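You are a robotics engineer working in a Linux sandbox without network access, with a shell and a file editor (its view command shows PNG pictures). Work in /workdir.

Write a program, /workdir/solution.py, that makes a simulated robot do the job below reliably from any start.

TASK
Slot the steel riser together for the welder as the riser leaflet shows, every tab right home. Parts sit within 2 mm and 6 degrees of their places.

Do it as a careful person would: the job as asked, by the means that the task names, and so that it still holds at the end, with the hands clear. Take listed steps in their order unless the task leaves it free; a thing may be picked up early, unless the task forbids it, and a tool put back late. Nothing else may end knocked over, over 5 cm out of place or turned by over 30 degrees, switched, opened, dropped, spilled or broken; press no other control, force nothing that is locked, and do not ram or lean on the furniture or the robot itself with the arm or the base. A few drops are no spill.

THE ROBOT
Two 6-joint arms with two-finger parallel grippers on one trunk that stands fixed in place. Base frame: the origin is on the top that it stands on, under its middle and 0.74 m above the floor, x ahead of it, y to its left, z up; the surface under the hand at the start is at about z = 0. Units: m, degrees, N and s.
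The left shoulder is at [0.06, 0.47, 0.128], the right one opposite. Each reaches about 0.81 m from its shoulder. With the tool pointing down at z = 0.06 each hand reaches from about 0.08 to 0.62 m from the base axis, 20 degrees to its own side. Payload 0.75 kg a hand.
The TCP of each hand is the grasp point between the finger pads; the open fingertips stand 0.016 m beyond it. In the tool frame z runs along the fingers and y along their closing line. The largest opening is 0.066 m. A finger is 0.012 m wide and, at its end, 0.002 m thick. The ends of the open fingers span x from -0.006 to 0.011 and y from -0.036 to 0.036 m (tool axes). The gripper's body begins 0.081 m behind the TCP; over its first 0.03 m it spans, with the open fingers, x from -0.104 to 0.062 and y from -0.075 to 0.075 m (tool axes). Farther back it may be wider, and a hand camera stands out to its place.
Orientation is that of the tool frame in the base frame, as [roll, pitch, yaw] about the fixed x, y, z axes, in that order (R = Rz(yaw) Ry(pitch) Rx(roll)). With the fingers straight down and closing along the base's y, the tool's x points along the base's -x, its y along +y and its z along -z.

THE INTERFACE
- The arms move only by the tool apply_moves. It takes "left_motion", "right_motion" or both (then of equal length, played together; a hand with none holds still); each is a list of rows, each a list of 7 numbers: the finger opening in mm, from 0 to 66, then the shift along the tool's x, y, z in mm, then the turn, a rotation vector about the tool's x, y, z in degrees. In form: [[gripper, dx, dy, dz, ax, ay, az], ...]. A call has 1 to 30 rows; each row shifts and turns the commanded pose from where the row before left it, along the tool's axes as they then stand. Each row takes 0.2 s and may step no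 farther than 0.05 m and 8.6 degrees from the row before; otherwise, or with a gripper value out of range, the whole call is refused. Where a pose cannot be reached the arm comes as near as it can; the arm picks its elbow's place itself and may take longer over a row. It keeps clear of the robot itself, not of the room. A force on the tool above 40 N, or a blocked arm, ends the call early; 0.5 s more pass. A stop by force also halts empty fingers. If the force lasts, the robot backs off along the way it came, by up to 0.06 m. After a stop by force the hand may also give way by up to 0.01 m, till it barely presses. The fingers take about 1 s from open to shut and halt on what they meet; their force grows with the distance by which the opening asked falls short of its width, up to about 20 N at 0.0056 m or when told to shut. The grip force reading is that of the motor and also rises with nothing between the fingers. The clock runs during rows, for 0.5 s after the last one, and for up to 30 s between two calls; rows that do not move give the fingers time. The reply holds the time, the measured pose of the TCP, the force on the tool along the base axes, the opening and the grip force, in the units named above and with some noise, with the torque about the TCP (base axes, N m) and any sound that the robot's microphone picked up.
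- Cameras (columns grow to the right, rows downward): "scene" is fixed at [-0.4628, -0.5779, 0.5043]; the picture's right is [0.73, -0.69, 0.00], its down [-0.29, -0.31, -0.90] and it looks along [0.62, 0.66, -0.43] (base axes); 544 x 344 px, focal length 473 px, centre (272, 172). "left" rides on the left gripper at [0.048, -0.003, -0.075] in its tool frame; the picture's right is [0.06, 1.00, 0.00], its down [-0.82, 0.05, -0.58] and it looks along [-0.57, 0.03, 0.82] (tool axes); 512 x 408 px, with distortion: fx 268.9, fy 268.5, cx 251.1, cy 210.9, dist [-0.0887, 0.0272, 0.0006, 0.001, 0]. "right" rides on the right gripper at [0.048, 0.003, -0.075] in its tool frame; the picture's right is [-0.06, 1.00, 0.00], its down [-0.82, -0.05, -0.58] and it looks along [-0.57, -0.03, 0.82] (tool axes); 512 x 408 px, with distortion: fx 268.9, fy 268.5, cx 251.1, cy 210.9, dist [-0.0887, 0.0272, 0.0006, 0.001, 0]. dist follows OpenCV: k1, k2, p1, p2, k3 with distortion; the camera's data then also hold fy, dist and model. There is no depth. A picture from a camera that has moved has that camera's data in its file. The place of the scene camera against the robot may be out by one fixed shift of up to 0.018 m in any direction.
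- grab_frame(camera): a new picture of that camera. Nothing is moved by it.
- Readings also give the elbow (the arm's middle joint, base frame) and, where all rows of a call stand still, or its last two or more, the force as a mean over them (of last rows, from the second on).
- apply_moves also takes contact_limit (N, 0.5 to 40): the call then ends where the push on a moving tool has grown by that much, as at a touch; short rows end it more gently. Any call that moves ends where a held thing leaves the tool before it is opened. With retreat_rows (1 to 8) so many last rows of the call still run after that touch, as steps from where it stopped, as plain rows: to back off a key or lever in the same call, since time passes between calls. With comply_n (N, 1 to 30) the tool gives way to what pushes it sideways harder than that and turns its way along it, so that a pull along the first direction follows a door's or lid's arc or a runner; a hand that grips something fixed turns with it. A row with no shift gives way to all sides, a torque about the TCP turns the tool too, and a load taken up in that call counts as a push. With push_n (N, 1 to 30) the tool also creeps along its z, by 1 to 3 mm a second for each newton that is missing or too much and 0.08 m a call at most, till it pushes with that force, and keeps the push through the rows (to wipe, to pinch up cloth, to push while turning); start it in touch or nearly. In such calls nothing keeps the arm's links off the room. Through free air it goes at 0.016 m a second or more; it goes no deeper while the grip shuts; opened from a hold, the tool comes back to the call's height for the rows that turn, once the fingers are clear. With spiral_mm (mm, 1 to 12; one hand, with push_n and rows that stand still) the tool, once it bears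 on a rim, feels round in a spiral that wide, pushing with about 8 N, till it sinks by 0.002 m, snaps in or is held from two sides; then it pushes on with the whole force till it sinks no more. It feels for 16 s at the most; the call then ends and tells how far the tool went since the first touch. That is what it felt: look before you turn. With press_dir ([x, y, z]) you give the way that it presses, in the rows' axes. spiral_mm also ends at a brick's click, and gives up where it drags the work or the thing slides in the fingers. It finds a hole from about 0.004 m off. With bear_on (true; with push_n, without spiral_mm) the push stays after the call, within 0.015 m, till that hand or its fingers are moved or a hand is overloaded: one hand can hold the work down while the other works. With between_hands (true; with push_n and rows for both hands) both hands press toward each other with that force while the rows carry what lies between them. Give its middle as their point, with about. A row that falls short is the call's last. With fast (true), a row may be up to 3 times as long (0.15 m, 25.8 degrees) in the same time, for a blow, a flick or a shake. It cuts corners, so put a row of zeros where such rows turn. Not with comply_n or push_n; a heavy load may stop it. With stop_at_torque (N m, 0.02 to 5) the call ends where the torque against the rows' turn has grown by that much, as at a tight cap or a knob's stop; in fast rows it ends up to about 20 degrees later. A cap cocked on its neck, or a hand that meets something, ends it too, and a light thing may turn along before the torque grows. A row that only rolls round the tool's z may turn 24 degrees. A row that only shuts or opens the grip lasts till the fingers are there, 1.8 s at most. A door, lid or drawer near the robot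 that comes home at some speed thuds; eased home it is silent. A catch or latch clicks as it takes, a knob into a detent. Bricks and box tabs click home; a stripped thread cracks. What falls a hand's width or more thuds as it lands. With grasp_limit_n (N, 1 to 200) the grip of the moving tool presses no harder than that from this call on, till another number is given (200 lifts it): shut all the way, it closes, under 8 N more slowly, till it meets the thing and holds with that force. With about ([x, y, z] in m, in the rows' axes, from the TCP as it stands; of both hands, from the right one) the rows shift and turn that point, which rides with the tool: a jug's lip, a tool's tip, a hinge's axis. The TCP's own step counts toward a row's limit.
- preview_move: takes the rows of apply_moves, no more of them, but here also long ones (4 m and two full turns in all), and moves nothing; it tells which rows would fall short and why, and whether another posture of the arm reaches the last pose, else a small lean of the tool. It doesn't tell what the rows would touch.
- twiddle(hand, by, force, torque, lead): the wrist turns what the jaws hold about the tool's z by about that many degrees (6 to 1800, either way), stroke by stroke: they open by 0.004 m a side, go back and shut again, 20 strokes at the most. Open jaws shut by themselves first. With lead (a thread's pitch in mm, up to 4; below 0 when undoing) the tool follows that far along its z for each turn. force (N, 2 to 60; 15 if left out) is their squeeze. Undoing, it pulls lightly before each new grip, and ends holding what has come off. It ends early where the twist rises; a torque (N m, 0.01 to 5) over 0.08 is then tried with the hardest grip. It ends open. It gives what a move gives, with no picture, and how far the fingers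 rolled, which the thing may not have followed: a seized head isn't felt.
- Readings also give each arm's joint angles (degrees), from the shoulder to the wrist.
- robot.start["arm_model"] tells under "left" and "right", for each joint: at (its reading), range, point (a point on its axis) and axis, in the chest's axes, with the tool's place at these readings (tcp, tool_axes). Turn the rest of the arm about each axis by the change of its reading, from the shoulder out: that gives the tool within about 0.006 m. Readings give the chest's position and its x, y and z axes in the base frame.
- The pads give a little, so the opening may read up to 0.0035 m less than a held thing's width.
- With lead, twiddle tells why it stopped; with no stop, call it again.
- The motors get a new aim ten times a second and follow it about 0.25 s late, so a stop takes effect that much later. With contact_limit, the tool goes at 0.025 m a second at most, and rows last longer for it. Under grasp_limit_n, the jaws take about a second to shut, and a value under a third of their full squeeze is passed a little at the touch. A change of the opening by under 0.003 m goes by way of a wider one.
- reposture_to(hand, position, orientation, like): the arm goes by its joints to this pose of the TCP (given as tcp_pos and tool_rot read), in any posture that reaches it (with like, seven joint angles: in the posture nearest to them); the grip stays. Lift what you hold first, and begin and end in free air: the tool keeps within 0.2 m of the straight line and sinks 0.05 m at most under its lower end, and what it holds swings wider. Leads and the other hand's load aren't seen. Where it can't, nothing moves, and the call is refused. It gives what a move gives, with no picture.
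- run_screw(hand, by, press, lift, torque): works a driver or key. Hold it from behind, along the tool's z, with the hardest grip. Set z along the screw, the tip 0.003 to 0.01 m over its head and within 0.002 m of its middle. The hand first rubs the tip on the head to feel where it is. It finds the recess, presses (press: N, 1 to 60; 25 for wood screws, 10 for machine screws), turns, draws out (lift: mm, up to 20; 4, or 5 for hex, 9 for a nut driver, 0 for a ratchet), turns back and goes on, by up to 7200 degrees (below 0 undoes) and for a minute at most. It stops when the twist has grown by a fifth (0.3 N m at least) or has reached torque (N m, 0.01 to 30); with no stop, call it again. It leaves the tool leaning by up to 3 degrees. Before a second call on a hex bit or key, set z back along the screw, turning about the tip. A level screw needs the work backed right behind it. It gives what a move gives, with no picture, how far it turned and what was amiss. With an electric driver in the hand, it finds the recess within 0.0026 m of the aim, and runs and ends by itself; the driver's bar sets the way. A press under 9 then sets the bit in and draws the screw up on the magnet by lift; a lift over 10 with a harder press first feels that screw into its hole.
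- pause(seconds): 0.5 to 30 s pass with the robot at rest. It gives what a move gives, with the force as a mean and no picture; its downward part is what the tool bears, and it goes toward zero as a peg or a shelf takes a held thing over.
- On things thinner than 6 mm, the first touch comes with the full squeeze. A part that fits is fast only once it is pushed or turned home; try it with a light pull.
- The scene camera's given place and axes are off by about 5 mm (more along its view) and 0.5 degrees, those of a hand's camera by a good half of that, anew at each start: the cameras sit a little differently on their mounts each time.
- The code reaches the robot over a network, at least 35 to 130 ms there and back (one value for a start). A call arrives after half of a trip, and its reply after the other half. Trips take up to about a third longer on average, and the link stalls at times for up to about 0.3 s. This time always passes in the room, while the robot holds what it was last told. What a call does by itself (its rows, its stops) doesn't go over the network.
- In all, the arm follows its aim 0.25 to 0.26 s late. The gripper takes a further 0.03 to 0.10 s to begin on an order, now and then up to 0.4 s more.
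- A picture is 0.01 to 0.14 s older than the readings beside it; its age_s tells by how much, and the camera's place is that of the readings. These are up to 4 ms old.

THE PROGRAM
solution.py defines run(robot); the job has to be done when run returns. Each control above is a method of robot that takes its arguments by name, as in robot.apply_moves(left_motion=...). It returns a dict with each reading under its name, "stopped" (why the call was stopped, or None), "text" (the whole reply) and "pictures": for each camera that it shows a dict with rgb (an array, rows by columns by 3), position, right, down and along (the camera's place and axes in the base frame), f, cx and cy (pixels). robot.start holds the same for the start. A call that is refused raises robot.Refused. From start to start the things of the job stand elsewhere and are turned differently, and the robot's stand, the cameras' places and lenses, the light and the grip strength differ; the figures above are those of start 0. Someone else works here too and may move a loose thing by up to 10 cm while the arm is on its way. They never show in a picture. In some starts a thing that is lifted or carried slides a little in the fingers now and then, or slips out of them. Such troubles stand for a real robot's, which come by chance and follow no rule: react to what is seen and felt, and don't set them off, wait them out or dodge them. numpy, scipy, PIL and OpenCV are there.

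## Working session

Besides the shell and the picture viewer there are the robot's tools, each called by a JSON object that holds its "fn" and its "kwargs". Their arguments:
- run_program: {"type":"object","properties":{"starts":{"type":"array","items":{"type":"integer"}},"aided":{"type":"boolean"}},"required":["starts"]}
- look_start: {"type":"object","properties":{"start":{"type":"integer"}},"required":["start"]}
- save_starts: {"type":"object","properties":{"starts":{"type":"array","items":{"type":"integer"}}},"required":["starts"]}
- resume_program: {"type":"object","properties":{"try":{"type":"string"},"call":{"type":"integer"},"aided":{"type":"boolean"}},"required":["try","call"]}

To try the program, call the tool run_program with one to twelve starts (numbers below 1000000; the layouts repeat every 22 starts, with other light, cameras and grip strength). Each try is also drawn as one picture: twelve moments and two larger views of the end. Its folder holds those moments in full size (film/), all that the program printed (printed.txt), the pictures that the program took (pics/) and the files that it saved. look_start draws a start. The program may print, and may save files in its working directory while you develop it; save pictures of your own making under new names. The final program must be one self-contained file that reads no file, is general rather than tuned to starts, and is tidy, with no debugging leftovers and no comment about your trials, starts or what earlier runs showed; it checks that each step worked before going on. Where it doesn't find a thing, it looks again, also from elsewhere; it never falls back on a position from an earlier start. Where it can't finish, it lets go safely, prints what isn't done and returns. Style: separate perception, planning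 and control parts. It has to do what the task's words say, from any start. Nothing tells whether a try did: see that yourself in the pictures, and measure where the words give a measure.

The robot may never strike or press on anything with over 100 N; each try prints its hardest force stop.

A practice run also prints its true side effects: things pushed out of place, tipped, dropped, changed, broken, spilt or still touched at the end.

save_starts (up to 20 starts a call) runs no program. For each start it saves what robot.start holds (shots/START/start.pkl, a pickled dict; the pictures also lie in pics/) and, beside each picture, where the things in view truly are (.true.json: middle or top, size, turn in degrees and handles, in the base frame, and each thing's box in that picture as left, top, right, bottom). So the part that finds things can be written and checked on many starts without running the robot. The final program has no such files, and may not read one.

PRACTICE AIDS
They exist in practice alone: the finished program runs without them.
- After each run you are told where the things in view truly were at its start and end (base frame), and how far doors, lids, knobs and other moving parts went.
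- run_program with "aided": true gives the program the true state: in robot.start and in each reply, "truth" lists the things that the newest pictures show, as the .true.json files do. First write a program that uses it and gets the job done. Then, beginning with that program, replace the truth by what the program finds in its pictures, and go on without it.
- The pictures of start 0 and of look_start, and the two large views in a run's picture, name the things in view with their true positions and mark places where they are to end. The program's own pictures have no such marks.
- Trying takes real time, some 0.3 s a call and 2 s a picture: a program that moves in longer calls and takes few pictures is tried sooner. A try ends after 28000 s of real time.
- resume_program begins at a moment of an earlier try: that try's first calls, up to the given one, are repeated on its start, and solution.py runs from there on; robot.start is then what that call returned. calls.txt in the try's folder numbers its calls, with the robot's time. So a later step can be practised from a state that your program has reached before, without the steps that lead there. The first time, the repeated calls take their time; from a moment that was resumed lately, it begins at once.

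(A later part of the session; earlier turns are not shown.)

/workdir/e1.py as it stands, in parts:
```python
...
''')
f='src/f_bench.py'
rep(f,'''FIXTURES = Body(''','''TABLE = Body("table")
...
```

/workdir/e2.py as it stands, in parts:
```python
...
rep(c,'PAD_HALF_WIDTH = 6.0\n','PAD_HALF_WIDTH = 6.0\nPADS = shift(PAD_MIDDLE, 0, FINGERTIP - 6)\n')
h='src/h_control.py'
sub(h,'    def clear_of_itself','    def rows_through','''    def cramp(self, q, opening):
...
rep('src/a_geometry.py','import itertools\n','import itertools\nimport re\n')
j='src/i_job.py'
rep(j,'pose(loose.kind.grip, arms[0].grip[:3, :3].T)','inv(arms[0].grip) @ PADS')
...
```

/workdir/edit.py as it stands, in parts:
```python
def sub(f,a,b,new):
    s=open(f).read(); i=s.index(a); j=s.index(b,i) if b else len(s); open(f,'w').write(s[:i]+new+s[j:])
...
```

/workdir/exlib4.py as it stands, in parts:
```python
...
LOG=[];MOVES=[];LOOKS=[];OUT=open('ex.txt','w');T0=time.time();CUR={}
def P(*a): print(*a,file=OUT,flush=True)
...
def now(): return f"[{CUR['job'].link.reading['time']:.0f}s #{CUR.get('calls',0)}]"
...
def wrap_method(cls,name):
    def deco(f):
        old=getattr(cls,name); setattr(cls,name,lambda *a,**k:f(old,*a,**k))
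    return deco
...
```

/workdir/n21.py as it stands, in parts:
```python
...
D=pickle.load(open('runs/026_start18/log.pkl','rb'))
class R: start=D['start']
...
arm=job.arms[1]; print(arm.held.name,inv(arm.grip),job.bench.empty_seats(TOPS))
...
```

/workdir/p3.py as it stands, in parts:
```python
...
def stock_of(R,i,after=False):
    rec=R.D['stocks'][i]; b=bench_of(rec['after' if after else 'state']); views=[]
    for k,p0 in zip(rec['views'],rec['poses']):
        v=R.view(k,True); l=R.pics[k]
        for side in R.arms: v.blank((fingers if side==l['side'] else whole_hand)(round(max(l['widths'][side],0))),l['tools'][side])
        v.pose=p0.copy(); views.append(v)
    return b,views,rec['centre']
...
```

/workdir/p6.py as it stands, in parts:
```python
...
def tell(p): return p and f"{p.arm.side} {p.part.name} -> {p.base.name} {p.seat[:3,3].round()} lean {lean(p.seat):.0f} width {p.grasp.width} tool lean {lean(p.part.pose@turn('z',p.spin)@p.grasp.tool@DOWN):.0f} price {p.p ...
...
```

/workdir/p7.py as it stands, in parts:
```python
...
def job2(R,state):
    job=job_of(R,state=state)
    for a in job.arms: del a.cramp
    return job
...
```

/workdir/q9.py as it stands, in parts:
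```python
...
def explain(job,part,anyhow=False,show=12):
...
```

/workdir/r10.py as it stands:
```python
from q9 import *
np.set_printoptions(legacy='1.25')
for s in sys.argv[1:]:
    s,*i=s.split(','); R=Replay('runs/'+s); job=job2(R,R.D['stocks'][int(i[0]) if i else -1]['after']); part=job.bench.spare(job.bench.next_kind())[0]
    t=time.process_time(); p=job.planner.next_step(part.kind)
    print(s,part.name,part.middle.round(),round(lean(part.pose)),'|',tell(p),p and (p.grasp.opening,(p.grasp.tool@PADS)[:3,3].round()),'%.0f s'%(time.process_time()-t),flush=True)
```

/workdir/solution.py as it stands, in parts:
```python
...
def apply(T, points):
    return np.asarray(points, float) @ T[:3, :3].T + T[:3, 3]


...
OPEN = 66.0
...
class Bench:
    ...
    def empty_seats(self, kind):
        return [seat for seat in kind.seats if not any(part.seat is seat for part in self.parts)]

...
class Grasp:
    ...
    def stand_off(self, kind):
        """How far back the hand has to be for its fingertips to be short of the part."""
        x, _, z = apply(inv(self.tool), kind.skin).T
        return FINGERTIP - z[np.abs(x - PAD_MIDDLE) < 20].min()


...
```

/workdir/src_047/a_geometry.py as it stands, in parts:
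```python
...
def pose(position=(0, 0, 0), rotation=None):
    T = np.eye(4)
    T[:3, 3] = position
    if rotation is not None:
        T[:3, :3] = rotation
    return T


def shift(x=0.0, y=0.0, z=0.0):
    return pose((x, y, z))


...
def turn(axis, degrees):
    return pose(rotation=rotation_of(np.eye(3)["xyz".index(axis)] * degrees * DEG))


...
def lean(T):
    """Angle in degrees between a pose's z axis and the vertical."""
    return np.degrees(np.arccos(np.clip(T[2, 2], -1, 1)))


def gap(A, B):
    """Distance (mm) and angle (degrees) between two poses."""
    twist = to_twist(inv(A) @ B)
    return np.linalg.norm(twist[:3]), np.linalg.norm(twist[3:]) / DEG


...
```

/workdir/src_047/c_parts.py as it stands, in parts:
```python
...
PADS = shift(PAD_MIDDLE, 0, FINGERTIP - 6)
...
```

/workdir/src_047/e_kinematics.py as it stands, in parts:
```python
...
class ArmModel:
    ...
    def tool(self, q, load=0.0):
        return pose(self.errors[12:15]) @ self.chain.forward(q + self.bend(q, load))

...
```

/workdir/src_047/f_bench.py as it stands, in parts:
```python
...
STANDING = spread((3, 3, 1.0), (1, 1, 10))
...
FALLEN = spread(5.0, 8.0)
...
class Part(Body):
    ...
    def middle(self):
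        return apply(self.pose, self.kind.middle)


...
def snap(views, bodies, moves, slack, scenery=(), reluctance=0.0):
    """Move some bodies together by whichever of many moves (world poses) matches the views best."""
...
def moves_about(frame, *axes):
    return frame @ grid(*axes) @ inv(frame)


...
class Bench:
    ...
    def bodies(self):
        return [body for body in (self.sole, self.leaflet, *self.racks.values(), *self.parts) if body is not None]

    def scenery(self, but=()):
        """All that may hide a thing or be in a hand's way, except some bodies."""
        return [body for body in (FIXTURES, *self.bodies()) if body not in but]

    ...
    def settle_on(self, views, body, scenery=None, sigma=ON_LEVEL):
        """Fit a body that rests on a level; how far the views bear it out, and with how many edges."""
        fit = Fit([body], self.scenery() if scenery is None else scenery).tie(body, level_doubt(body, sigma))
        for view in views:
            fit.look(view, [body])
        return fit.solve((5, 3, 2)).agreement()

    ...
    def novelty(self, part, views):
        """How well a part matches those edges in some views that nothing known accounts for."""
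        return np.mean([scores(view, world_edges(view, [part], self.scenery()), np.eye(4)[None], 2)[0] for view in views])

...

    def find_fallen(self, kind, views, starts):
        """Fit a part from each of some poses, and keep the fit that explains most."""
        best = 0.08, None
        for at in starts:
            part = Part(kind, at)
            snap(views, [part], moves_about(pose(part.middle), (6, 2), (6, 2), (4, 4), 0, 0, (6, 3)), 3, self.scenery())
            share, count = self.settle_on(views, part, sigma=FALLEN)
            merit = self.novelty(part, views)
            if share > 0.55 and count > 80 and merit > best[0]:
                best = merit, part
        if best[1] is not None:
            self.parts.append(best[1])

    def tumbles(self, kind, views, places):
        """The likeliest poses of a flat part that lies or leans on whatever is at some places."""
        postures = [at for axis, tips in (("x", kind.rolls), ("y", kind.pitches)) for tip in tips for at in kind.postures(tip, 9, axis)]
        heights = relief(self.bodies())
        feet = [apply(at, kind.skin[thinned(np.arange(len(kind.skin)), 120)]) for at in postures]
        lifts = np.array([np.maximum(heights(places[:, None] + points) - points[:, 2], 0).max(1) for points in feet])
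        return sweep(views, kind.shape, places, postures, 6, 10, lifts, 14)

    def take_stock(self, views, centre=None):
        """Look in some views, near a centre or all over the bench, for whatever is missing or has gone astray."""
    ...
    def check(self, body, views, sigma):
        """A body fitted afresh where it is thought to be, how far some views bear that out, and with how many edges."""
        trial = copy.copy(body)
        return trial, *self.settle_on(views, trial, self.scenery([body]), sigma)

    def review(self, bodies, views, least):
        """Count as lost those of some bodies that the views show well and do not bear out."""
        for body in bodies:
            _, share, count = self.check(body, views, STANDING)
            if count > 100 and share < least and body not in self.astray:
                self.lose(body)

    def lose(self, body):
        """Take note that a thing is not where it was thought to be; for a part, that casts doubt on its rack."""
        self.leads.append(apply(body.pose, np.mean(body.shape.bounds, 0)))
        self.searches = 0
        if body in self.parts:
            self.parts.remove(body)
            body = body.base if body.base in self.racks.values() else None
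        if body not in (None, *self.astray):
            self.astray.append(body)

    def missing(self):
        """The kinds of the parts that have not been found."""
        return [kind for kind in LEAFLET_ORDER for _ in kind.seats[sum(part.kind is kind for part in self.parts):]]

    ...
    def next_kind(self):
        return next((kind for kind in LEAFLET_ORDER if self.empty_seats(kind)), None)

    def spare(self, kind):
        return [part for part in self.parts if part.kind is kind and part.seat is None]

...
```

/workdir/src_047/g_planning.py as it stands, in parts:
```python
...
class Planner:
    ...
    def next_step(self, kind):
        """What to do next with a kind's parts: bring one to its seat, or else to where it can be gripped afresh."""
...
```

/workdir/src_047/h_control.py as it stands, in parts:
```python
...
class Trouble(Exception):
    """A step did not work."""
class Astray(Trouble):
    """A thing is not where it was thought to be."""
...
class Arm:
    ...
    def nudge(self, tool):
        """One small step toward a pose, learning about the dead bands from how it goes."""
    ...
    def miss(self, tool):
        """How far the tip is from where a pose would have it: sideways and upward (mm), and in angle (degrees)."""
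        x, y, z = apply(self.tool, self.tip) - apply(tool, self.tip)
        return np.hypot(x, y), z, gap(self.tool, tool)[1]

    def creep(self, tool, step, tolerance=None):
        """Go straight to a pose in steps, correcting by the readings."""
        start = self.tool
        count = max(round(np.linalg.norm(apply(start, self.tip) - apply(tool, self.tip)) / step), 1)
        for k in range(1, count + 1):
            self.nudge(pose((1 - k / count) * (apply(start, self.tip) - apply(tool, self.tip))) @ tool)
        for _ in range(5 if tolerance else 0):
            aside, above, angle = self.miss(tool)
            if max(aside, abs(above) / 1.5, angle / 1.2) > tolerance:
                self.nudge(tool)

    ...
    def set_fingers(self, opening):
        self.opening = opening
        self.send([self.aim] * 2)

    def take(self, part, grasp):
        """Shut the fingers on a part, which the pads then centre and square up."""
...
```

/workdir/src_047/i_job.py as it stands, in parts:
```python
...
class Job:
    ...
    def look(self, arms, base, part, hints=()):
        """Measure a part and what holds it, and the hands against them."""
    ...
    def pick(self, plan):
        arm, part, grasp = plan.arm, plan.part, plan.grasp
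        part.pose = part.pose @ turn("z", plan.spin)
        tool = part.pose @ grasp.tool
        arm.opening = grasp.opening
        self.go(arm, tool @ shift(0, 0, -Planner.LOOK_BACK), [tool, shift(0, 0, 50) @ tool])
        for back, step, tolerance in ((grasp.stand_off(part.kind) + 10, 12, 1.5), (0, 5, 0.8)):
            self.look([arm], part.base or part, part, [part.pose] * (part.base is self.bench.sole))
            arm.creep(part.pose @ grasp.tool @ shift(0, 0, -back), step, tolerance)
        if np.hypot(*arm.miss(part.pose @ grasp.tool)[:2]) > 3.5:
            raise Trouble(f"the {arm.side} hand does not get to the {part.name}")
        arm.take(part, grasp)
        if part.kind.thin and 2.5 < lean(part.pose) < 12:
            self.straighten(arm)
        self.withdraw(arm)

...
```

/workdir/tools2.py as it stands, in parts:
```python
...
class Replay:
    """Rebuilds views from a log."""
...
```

View /workdir/v/a.png

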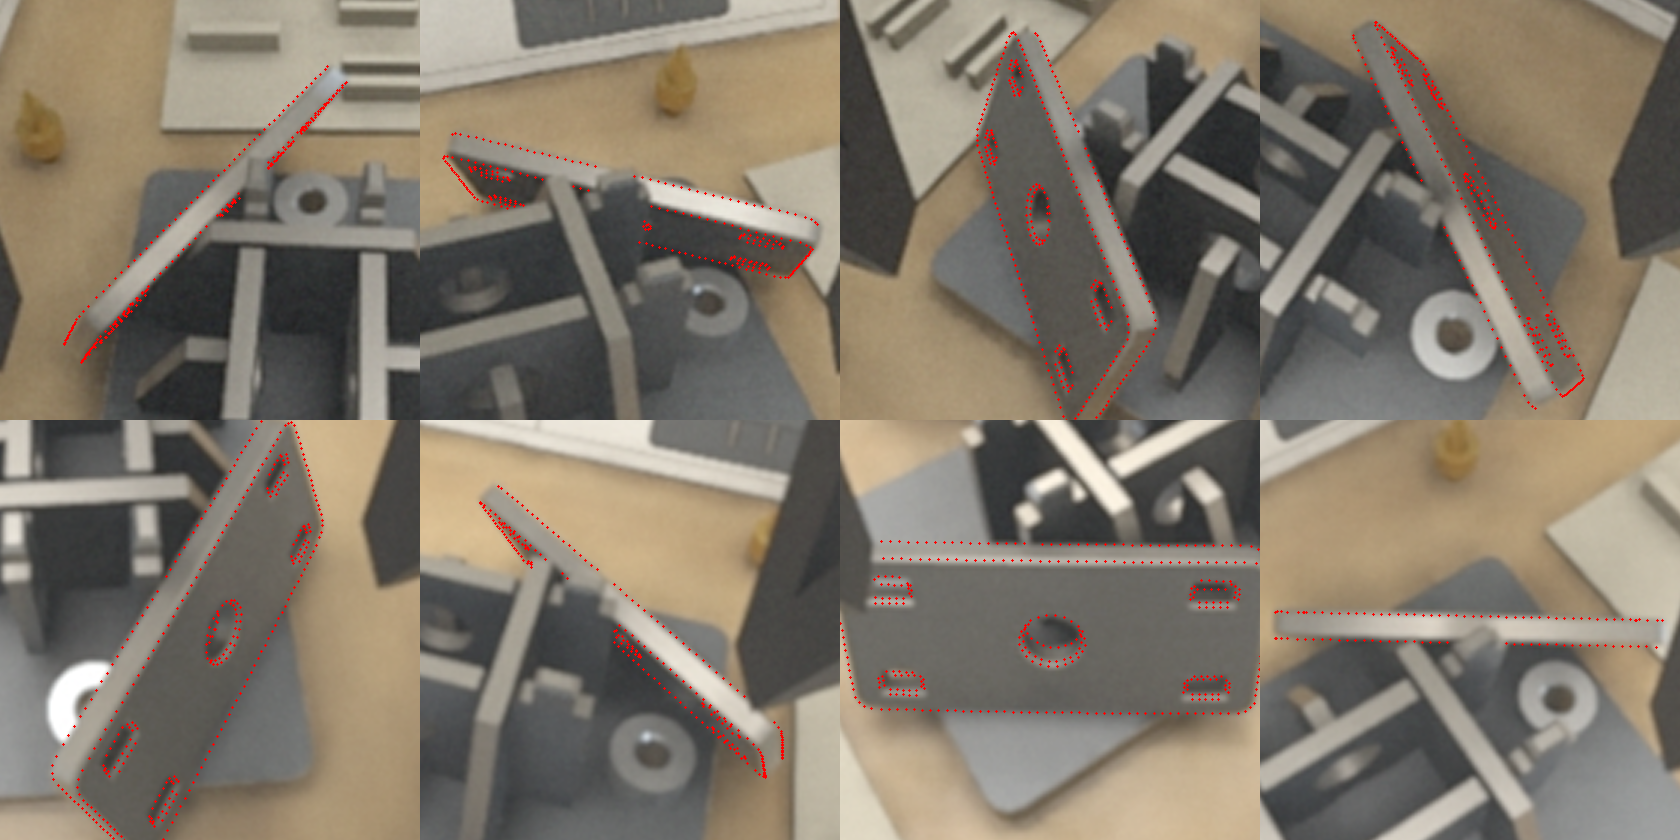

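```bash
cd /workdir && cat edit.py r2.py | cut -c1-250 && cat > r13.py <<'E'
from q9 import *
np.set_printoptions(legacy='1.25')
for s in sys.argv[1:]:
    s,i=s.split(','); R=Replay('runs/'+s); b,views,c=stock_of(R,int(i))
    for part in b.parts:
        if part.base in b.racks.values():
            tr,share,count=b.check(part,views,STANDING); out=[]
            for a in (-6,6):
                t=copy.copy(part); t.pose=part.pose@shift(0,0,-5)@turn('x',a)@shift(0,0,5)
                out+=['%.2f %d'%b.settle_on(views,t,b.scenery([part]),STANDING),round(lean(t.pose),1)]
            T=[t for v in views for t in R.pics[v.index]['truth'] or [] if np.linalg.norm(np.array(t['centre'])*1000-part.middle)<14]
            if count>50: print(s,part.name,'%.2f %d'%(share,count),round(lean(tr.pose),1),*out,'truth',T and T[0].get('tilt'))
E
python r13.py 048_start151,1 048_start151,2 043_start132,1 043_start132,2 044_start141,1 048_start162,1
```

```text
def sub(f,a,b,new):
    s=open(f).read(); i=s.index(a); j=s.index(b,i) if b else len(s); open(f,'w').write(s[:i]+new+s[j:])
def rep(f,a,b):
    s=open(f).read(); assert s.count(a)==1,(a,s.count(a)); open(f,'w').write(s.replace(a,b))
from p3 import *
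import time
np.set_printoptions(legacy='1.25')
for spec in sys.argv[1:]:
    run,i=spec.split(','); R=Replay('runs/'+run); b,views,c=stock_of(R,int(i)); B=b.bodies(); t=time.process_time()
    b.astray=[x for x in B if x.name in R.D['stocks'][int(i)].get('astray',[])]
    b.take_stock(views,c)
    print(spec,len(views),[(p.name,p.middle.round().tolist(),round(lean(p.pose))) for p in b.parts if p not in B and (int(i) or p.kind.round)],'missing',[k.name for k in b.missing()],'%.0f'%(time.process_time()-t),flush=True)
048_start151 cheek plate 0.65 929 0.7 0.44 977 6.4 0.45 992 7.1 truth 0
048_start151 cross web 0.70 665 0.9 0.48 609 4.7 0.49 703 7.8 truth 0
048_start151 cross web 0.70 537 0.1 0.51 491 6.7 0.54 522 7.6 truth 0
048_start151 top plate 0.72 68 2.3 0.72 67 7.9 0.68 68 4.3 truth 0
048_start151 cheek plate 0.44 1001 0.6 0.29 1013 6.4 0.69 991 5.8 truth 6
048_start151 cross web 0.68 676 0.9 0.50 597 7.2 0.44 690 7.2 truth 0
048_start151 cross web 0.70 592 0.4 0.52 546 6.8 0.45 628 6.1 truth 0
048_start151 top plate 0.74 71 2.1 0.74 71 8.0 0.71 72 4.0 truth 0
043_start132 cheek plate 0.72 56 0.4 0.70 55 5.8 0.69 56 6.0 truth 0
043_start132 cross web 0.80 81 0.2 0.77 78 5.7 0.78 79 5.6 truth 0
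043_start132 cross web 0.77 119 0.4 0.72 120 5.2 0.75 124 5.4 truth 0
043_start132 gusset 0.88 135 0.3 0.84 136 2.7 0.84 119 1.5 truth 0
043_start132 gusset 0.81 135 0.5 0.77 136 2.5 0.57 124 7.5 truth 0
043_start132 top plate 0.73 353 1.7 0.73 348 2.8 0.72 357 0.2 truth 0
043_start132 cross web 0.71 709 0.3 0.49 606 6.0 0.50 763 6.9 truth 0
043_start132 cross web 0.76 510 0.7 0.53 453 4.9 0.74 475 1.0 truth 0
043_start132 top plate 0.73 77 2.1 0.73 76 7.8 0.71 80 3.8 truth 0
044_start141 cheek plate 0.75 82 0.7 0.76 77 6.0 0.73 87 5.7 truth 0
044_start141 cross web 0.79 67 0.3 0.77 63 5.7 0.78 66 5.7 truth 0
044_start141 cross web 0.80 134 0.5 0.77 126 5.6 0.78 131 5.5 truth 0
044_start141 gusset 0.80 212 0.4 0.77 213 1.5 0.53 220 7.4 truth 0
044_start141 gusset 0.79 220 0.6 0.64 233 3.0 0.49 224 7.5 truth 0
044_start141 top plate 0.75 913 1.7 0.74 913 2.5 0.73 928 0.4 truth 0
048_start162 cross web 0.86 569 0.2 0.52 593 6.1 0.54 526 5.5 truth 0
048_start162 cross web 0.79 657 0.2 0.56 692 6.8 0.57 637 5.7 truth 0
048_start162 top plate 0.76 622 1.5 0.76 618 2.1 0.75 622 0.9 truth 0
```

```bash
cd /workdir && python - <<'E'
from edit import *
f='src/f_bench.py'
sub(f,'    def find_fallen(self','    def tumbles(','''    def home_in(self, views, part, scenery):
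        """Fit a flat part that may be off along and about any axis, with the same answer as from settle_on."""
        moves = moves_about(part.pose @ pose(part.kind.middle), (9, 3), (6, 3), (6, 3), (12, 6), (8, 4), (8, 4))
        snap(views, [part], moves, 3, scenery)
        return self.settle_on(views, part, scenery, FALLEN)

    def find_fallen(self, kind, views, starts):
        """Fit a part from each of some poses, go on with the likeliest fits, and keep the one that explains most."""
        fits, scenery = [], self.scenery()
        for part in (Part(kind, at) for at in starts):
            snap(views, [part], moves_about(pose(part.middle), (6, 2), (6, 2), (4, 4), 0, 0, (6, 3)), 3, scenery)
            fits.append((*self.settle_on(views, part, scenery, FALLEN), self.novelty(part, views), part))
        for part in [copy.copy(fit[3]) for fit in sorted(fits, key=lambda fit: -fit[2])[:4] if not kind.round]:
            for _ in range(2):
                fits.append((*self.home_in(views, part, scenery), self.novelty(part, views), copy.copy(part)))
        fits = [(novelty, part) for share, count, novelty, part in fits if share > 0.55 and count > 80 and novelty > 0.08]
        if fits:
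            self.parts.append(max(fits, key=lambda fit: fit[0])[1])

''')
sub(f,'    def review(self','    def lose(','''    def review(self, bodies, views, least):
        """Count as lost those of some bodies that the views show well and do not bear out. A flat part may be just askew."""
        for body in bodies:
            trial, share, count = self.check(body, views, STANDING)
            flat = body in self.parts and not body.kind.round
            if flat and count > 300 and share < 0.55 and self.home_in(views, trial, self.scenery([body]))[0] > max(0.6, share + 0.15):
                body.pose = trial.pose
            elif count > 100 and share < least and body not in self.astray:
                self.lose(body)

''')
E
cat > r14.py <<'E'
from p3 import *
import time
np.set_printoptions(legacy='1.25')
for spec in sys.argv[1:]:
    run,i=spec.split(','); R=Replay('runs/'+run); b,views,c=stock_of(R,int(i)); B=b.bodies(); P0={x:x.pose for x in B}; t=time.process_time()
    b.astray=[x for x in B if x.name in R.D['stocks'][int(i)].get('astray',[])]
    b.take_stock(views,c)
    def tr(p):
        T=[t for v in views for t in R.pics[v.index]['truth'] or [] if p.name in t['name']]
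        t=min(T,key=lambda t:np.linalg.norm(np.array(t['centre'])*1000-p.middle),default=None)
        return t and ((np.array(t['centre'])*1000).round().tolist(),t.get('tilt'))
    print(spec,len(views),[(p.name,p.middle.round().tolist(),round(lean(p.pose)),'T',tr(p)) for p in b.parts if (p not in B or gap(p.pose,P0[p])[1]>2) and (int(i) or p.kind.round)],'missing',[k.name for k in b.missing()],'%.0f'%(time.process_time()-t),flush=True)
E
(python r14.py 048_start151,1 048_start151,2 048_start151,3 044_start138,1 044_start138,2 048_start162,1 > o1.txt &  python r14.py 043_start132,1 043_start132,2 044_start141,1 044_start145,1 043_start135,1 044_start149,1 > o2.txt; wait); cat o1.txt o2.txt; python r10.py 044_start138,2 2>&1 | tail -2
```

```text
048_start151,1 4 [('cheek plate', [193.0, 348.0, 44.0], 0, 'T', ([189.0, 351.0, 45.0], 0))] missing [] 29
048_start151,2 4 [('cheek plate', [170.0, 304.0, 45.0], 6, 'T', ([167.0, 306.0, 45.0], 6)), ('cheek plate', [192.0, 345.0, 20.0], 89, 'T', ([187.0, 348.0, 20.0], 90))] missing [] 29
048_start151,3 4 [('top plate', [196.0, -163.0, 21.0], 1, 'T', ([196.0, -159.0, 21.0], 0))] missing [] 32
044_start138,1 4 [('short bush', [-26.0, -246.0, 19.0], 0, 'T', ([-35.0, -249.0, 11.0], 0))] missing [] 8
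044_start138,2 8 [('top plate', [175.0, -56.0, 38.0], 66, 'T', ([164.0, -57.0, 39.0], 66))] missing [] 54
048_start162,1 7 [('cheek plate', [145.0, 53.0, 53.0], 0, 'T', ([141.0, 56.0, 52.0], 0))] missing [] 41
043_start132,1 4 [('short bush', [-0.0, -308.0, 20.0], 1, 'T', ([-2.0, -308.0, 11.0], 0))] missing [] 4
043_start132,2 4 [('cheek plate', [116.0, 299.0, 46.0], 6, 'T', ([121.0, 298.0, 45.0], 6))] missing [] 27
044_start141,1 4 [('short bush', [133.0, -196.0, 25.0], 0, 'T', ([133.0, -192.0, 16.0], 0))] missing [] 5
044_start145,1 4 [('short bush', [204.0, -407.0, 13.0], 90, 'T', ([197.0, -401.0, 13.0], 90))] missing [] 25
043_start135,1 8 [('top plate', [119.0, 53.0, 84.0], 13, 'T', ([117.0, 53.0, 84.0], 13))] missing [] 53
044_start149,1 4 [('short bush', [186.0, -252.0, 21.0], 1, 'T', ([188.0, -250.0, 11.0], 180))] missing [] 9
                                                                                                             ~~~~~~~~~~~~~~~~~~~~~~~~~~~~~~~~~~~~~~^^^
IndexError: list index out of range
```

```bash
cd /workdir && python - <<'E'
import re,glob,collections,numpy as np
rows=[]
for f in sorted(glob.glob('runs/04[3-8]_*/ex.txt')):
    name=None;k=0
    for l in open(f):
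        if l.startswith('PICK'): name=' '.join(l.split()[3:5]); k=0
        elif l.startswith(('PLACE','SETDOWN','  take')): name=None
        elif name and l.startswith('  look'): k+=1
        elif name and l.startswith('    creep') and k in(1,2):
            e=[np.linalg.norm([float(x) for x in w.split('/')[0].split(',')]) for w in l.split()[1:]]
            if e: rows.append((round(max(e),1),k,f[5:17],name,l.strip()[:150]))
            if k==2: name=None
for k in (1,2):
    r=sorted([x for x in rows if x[1]==k],reverse=True); print(len(r),np.percentile([x[0] for x in r],[50,90,99]))
    for x in r[:9]: print(x)
E
cat > r15.py <<'E'
from q9 import *
np.set_printoptions(legacy='1.25')
for s in sys.argv[1:]:
    s,i=s.split(','); R=Replay('runs/'+s); b,views,c=stock_of(R,int(i)); b.astray=[x for x in b.bodies() if x.name in R.D['stocks'][int(i)].get('astray',[])]; b.take_stock(views,c)
    job=job2(R,R.D['stocks'][int(i)]['after']); job.bench.__dict__.update(b.__dict__); part=job.bench.spare(job.bench.next_kind())[0]
    t=time.process_time(); p=job.planner.next_step(part.kind)
    print(s,part.name,part.middle.round(),round(lean(part.pose)),'|',tell(p),p and (p.grasp.opening,(p.grasp.tool@PADS)[:3,3].round()),'%.0f s'%(time.process_time()-t),flush=True)
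    if not p: explain(job,part,True)
E
python r15.py 044_start138,2
```

```text
405 [2.5 3.4 5.2]
(np.float64(14.9), 1, '045_start145', 'brass pilot', 'creep -6.1,-2.3,-4.4/1.6 -11.5,-8.2,4.8/1.7 -1.1,2.2,6.7/1.0 -0.9,0.6,0.1/0.1')
(np.float64(13.8), 1, '044_start142', 'short bush', 'creep -0.4,0.9,-4.9/0.6 0.4,-0.2,5.2/0.3 0.2,-0.4,3.3/0.2 -0.1,0.2,2.3/0.2 -0.9,2.3,-13.6/1.3 -0.6,1.3,-6.4/1.2 -0.9,0.6,-7.3/0.4 -0.6,0.3,-1.6/0.5')
(np.float64(6.0), 1, '043_start126', 'short bush', 'creep -0.1,0.7,-1.0/0.5 -0.2,-0.6,3.4/0.3 -0.2,-0.7,6.0/0.5 -0.0,-0.7,1.9/0.6')
(np.float64(5.6), 1, '044_start149', 'short bush', 'creep -0.1,-0.8,1.6/0.2 0.9,-0.2,2.4/0.4 3.6,-1.8,3.3/0.9 3.4,-0.9,1.9/0.9 -4.7,1.5,-2.6/1.4 -0.6,-1.8,-2.9/0.9 0.1,-1.1,-2.4/0.7 2.8,-0.5,-1.1/0.9')
(np.float64(5.2), 1, '044_start149', 'short bush', 'creep -2.0,-2.8,-3.9/1.2 -0.3,-0.1,1.4/0.3 0.2,0.3,2.7/0.4 -0.4,-0.6,1.4/0.1')
(np.float64(5.2), 1, '043_start132', 'cheek plate', 'creep 0.6,-0.0,5.2/0.8 1.1,0.1,2.7/0.6 0.2,-0.2,2.4/0.4 -0.2,-0.2,1.6/0.4')
(np.float64(5.0), 1, '044_start145', 'cheek plate', 'creep 1.0,4.4,-2.1/0.6 0.3,0.9,1.8/0.7 0.2,-0.5,1.4/0.2 -0.0,-0.1,2.9/0.2 -0.1,-0.0,0.4/0.2')
(np.float64(4.9), 1, '044_start149', 'top plate', 'creep -0.8,2.3,4.3/0.4 -0.3,1.1,2.7/0.3 0.6,-0.1,1.9/0.3 0.4,-0.2,1.7/0.3')
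(np.float64(4.9), 1, '044_start143', 'short bush', 'creep -1.8,-0.2,4.5/0.5 -0.5,-1.3,2.3/0.4 -1.3,-0.9,1.6/0.4 -0.9,-0.0,-0.0/0.4')
400 [1.5   2.1   6.203]
(np.float64(11.1), 2, '048_start161', 'tall boss', 'creep 0.1,0.4,1.0/0.2 -0.2,0.2,1.2/0.7 0.5,-0.1,1.0/0.1 0.4,-2.6,5.3/0.1 0.1,-5.3,9.7/0.1')
(np.float64(10.0), 2, '044_start145', 'short bush', 'creep 0.4,0.7,0.6/0.4 0.9,-0.3,0.5/0.5 4.9,-2.1,1.4/1.2 9.1,-3.4,2.3/2.0')
(np.float64(9.3), 2, '044_start149', 'short bush', 'creep 1.1,-1.2,-0.4/1.2 0.9,-0.2,0.9/0.2 1.6,-0.9,1.4/0.4 8.2,-2.2,3.8/2.2')
(np.float64(6.5), 2, '048_start157', 'top plate', 'creep 0.6,-0.5,0.5/0.4 1.0,0.4,1.1/0.5 0.1,-0.4,0.9/0.5 -0.3,-0.3,1.4/0.5 -0.5,-0.7,-1.0/0.5 -0.2,0.9,-0.5/0.5 1.1,2.6,5.8/1.2 0.6,0.9,0.2/0.3 -0.1,1.')
(np.float64(6.2), 2, '048_start151', 'cheek plate', 'creep -0.0,-0.7,0.4/0.3 0.4,0.1,0.5/0.3 0.0,0.5,1.7/0.4 -0.0,-2.0,5.9/0.9')
(np.float64(5.6), 2, '044_start143', 'short bush', 'creep -0.0,-0.8,0.4/0.6 0.2,-0.8,1.1/0.6 0.3,-0.7,-0.2/0.6 0.0,-1.1,0.4/0.7 1.1,-1.5,0.1/0.6 -0.9,4.7,3.0/0.3 -0.8,2.2,1.5/0.5 0.9,0.2,0.1/0.6 0.5,0.1')
(np.float64(5.5), 2, '048_start151', 'cheek plate', 'creep -0.0,-0.1,0.4/0.2 0.3,-0.4,1.2/0.2 -0.3,0.1,1.1/0.2 0.2,-1.9,5.2/0.7 -0.5,1.4,-2.8/0.5 0.3,0.3,-1.4/0.8 -0.5,1.9,-1.3/0.6 -0.8,1.8,-0.9/0.5 -0.2')
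(np.float64(3.8), 2, '044_start142', 'gusset right', 'creep 0.5,0.2,0.2/0.3 -0.4,0.2,0.4/0.1 1.6,-1.0,0.4/0.4 -0.5,0.7,1.3/0.4 -0.6,0.2,1.0/0.4 -0.5,0.5,1.2/0.4 -0.4,-0.9,0.7/0.4 0.4,-1.1,-0.7/0.5 0.3,0.4')
(np.float64(3.4), 2, '044_start139', 'short bush', 'creep 0.1,0.6,1.8/0.1 -0.4,-0.9,0.0/0.2 1.4,-2.9,-1.1/0.9 -0.4,-0.5,0.3/0.4 1.0,-0.5,0.5/0.6 0.0,0.7,0.0/0.3')
044_start138 top plate [175. -56.  38.] 66 | None None 4 s
   -0.5 left 0 8 24 24 [(-0.5, 'cheek plate'), (10, 'brass pilot'), (10, 'brass pilot')] 0
   -0.5 right 0 8 24 24 [(-0.5, 'cheek plate'), (10, 'brass pilot'), (10, 'brass pilot')] 0
   -0.5 left 180 8 24 28 [(-0.5, 'cheek plate'), (10, 'brass pilot'), (10, 'brass pilot')] 0
   -0.5 right 180 8 24 28 [(-0.5, 'cheek plate'), (10, 'brass pilot'), (10, 'brass pilot')] 0
   -0.6 left 0 8 24 23.5 [(-0.6, 'cheek plate'), (10, 'brass pilot'), (10, 'brass pilot')] 0
   -0.6 right 0 8 24 23.5 [(-0.6, 'cheek plate'), (10, 'brass pilot'), (10, 'brass pilot')] 0
   -0.6 left 180 8 24 27.5 [(-0.6, 'cheek plate'), (10, 'brass pilot'), (10, 'brass pilot')] 0
   -0.6 right 180 8 24 27.5 [(-0.6, 'cheek plate'), (10, 'brass pilot'), (10, 'brass pilot')] 0
   -0.8 left 0 8 24 23.5 [(-0.8, 'cheek plate'), (10, 'brass pilot'), (10, 'brass pilot')] 0
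   -0.8 right 0 8 24 23.5 [(-0.8, 'cheek plate'), (10, 'brass pilot'), (10, 'brass pilot')] 0
   -0.8 left 180 8 24 27.5 [(-0.8, 'cheek plate'), (10, 'brass pilot'), (10, 'brass pilot')] 0
   -0.8 right 180 8 24 27.5 [(-0.8, 'cheek plate'), (10, 'brass pilot'), (10, 'brass pilot')] 0
```

```bash
cd /workdir && python - <<'E'
from edit import *
f='src/h_control.py'
sub(f,'    def creep(self','        for _ in range(5 if tolerance','''    def creep(self, tool, step, tolerance=None, leeway=np.inf):
        """Go straight to a pose in steps, correcting by the readings. It gives up once it is more than the leeway behind."""
        way = apply(self.tool, self.tip) - apply(tool, self.tip)
        count = max(round(np.linalg.norm(way) / step), 1)
        for station in (pose((1 - k / count) * way) @ tool for k in range(1, count + 1)):
            self.nudge(station)
            if np.hypot(*self.miss(station)[:2]) > leeway:
                return
''')
f='src/i_job.py'
sub(f,'        for back, step, tolerance in','        arm.take(part, grasp)','''        for back, *pace in ((grasp.stand_off(part.kind) + 10, 12, 1.5), (0, 5, 0.8, 4.5)):
            self.look([arm], part.base or part, part, [part.pose] * (part.base is self.bench.sole))
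            arm.creep(part.pose @ grasp.tool @ shift(0, 0, -back), *pace)
        if np.hypot(*arm.miss(part.pose @ grasp.tool)[:2]) > 3.5:
            raise Astray(part)
''')
E
cat > t3.py <<'E'

import zlib
DROPS={}
def rng():
    if 'rng' not in CUR: CUR['rng']=np.random.default_rng([zlib.crc32(np.ascontiguousarray(CUR['job'].link.robot.start['pictures']['left']['rgb']).tobytes()),SEED])
    return CUR['rng']
SEED=1; CHANCE={'short bush':0.03,'gusset':0.08,'cheek plate':0.4,'cross web':0.3,'top plate':0.95,'tall boss':0.2,'brass pilot':0.1}
@wrap_method(Arm,'follow')
def _(old,self,joints,gently=False):
    if self.held is not None and not gently:
        key=(self.held.name,len(CUR['job'].bench.empty_seats(self.held.kind)))
        n=DROPS.get(key,0)
        if n>=0:
            drop=rng().random()<CHANCE[key[0]]*(1,0.5,0)[n]; DROPS[key]=n+1 if drop else -1
            if drop:
                cut=int(rng().integers(0,max(min(len(joints)-1,19),1)))
                if cut: old(self,joints[:cut])
                P('DROP',now(),self.held.name,cut,len(joints),self.held.pose[:3,3])
                self.opening=min(self.grasp.width+8,OPEN); old(self,joints[cut:cut+2]); self.set_fingers(0.0)
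                raise Trouble('not dropped')
    return old(self,joints,gently)
@wrap_method(Job,'tour')
def _(old,self,looks):
    v=old(self,looks)
    T={}
    for w in v:
        for t in LOG[w.index]['truth'] or []: T[(t['name'],tuple(t['centre']))]=t
    known=[apply(b.pose,np.mean(b.shape.bounds,0)) for b in self.bench.parts]
    P('TRUTH',[(t['name'],(np.array(t['centre'])*1000).round().tolist(),t.get('tilt'),t['yaw']) for t in T.values() if t['name'].split()[-1] in('bush','gusset','plate','web','boss','pilot') and 'sole' not in t['name'] and min(np.linalg.norm(np.array(t['centre'])*1000-k) for k in known)>12])
    return v
E
cat src/*.py exlib4.py t3.py > solution.py; python -c "
import importlib.util,os;os.chdir('/tmp');s=importlib.util.spec_from_file_location('s','/workdir/solution.py');m=importlib.util.module_from_spec(s);s.loader.exec_module(m);print('ok')"
```

```text
Traceback (most recent call last):
  File "<string>", line 2, in <module>
    import importlib.util,os;os.chdir('/tmp');s=importlib.util.spec_from_file_location('s','/workdir/solution.py');m=importlib.util.module_from_spec(s);s.loader.exec_module(m);print('ok')
                                                                                                                                                        ~~~~~~~~~~~~~~~~~~~~^^^
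  File "<frozen importlib._bootstrap_external>", line 1023, in exec_module
  File "<frozen importlib._bootstrap>", line 488, in _call_with_frames_removed
  File "/workdir/solution.py", line 383, in <module>
    @dataclasses.dataclass(eq=False)
     ~~~~~~~~~~~~~~~~~~~~~^^^^^^^^^^
    return _process_class(cls, init, repr, eq, order, unsafe_hash,
                          frozen, match_args, kw_only, slots,
                          weakref_slot)
    and _is_type(type, cls, dataclasses, dataclasses.KW_ONLY,
        ~~~~~~~~^^^^^^^^^^^^^^^^^^^^^^^^^^^^^^^^^^^^^^^^^^^^^
                 _is_kw_only))):
                 ^^^^^^^^^^^^
    ns = sys.modules.get(cls.__module__).__dict__
         ^^^^^^^^^^^^^^^^^^^^^^^^^^^^^^^^^^^^^^^^
AttributeError: 'NoneType' object has no attribute '__dict__'. Did you mean: '__dir__'?
```

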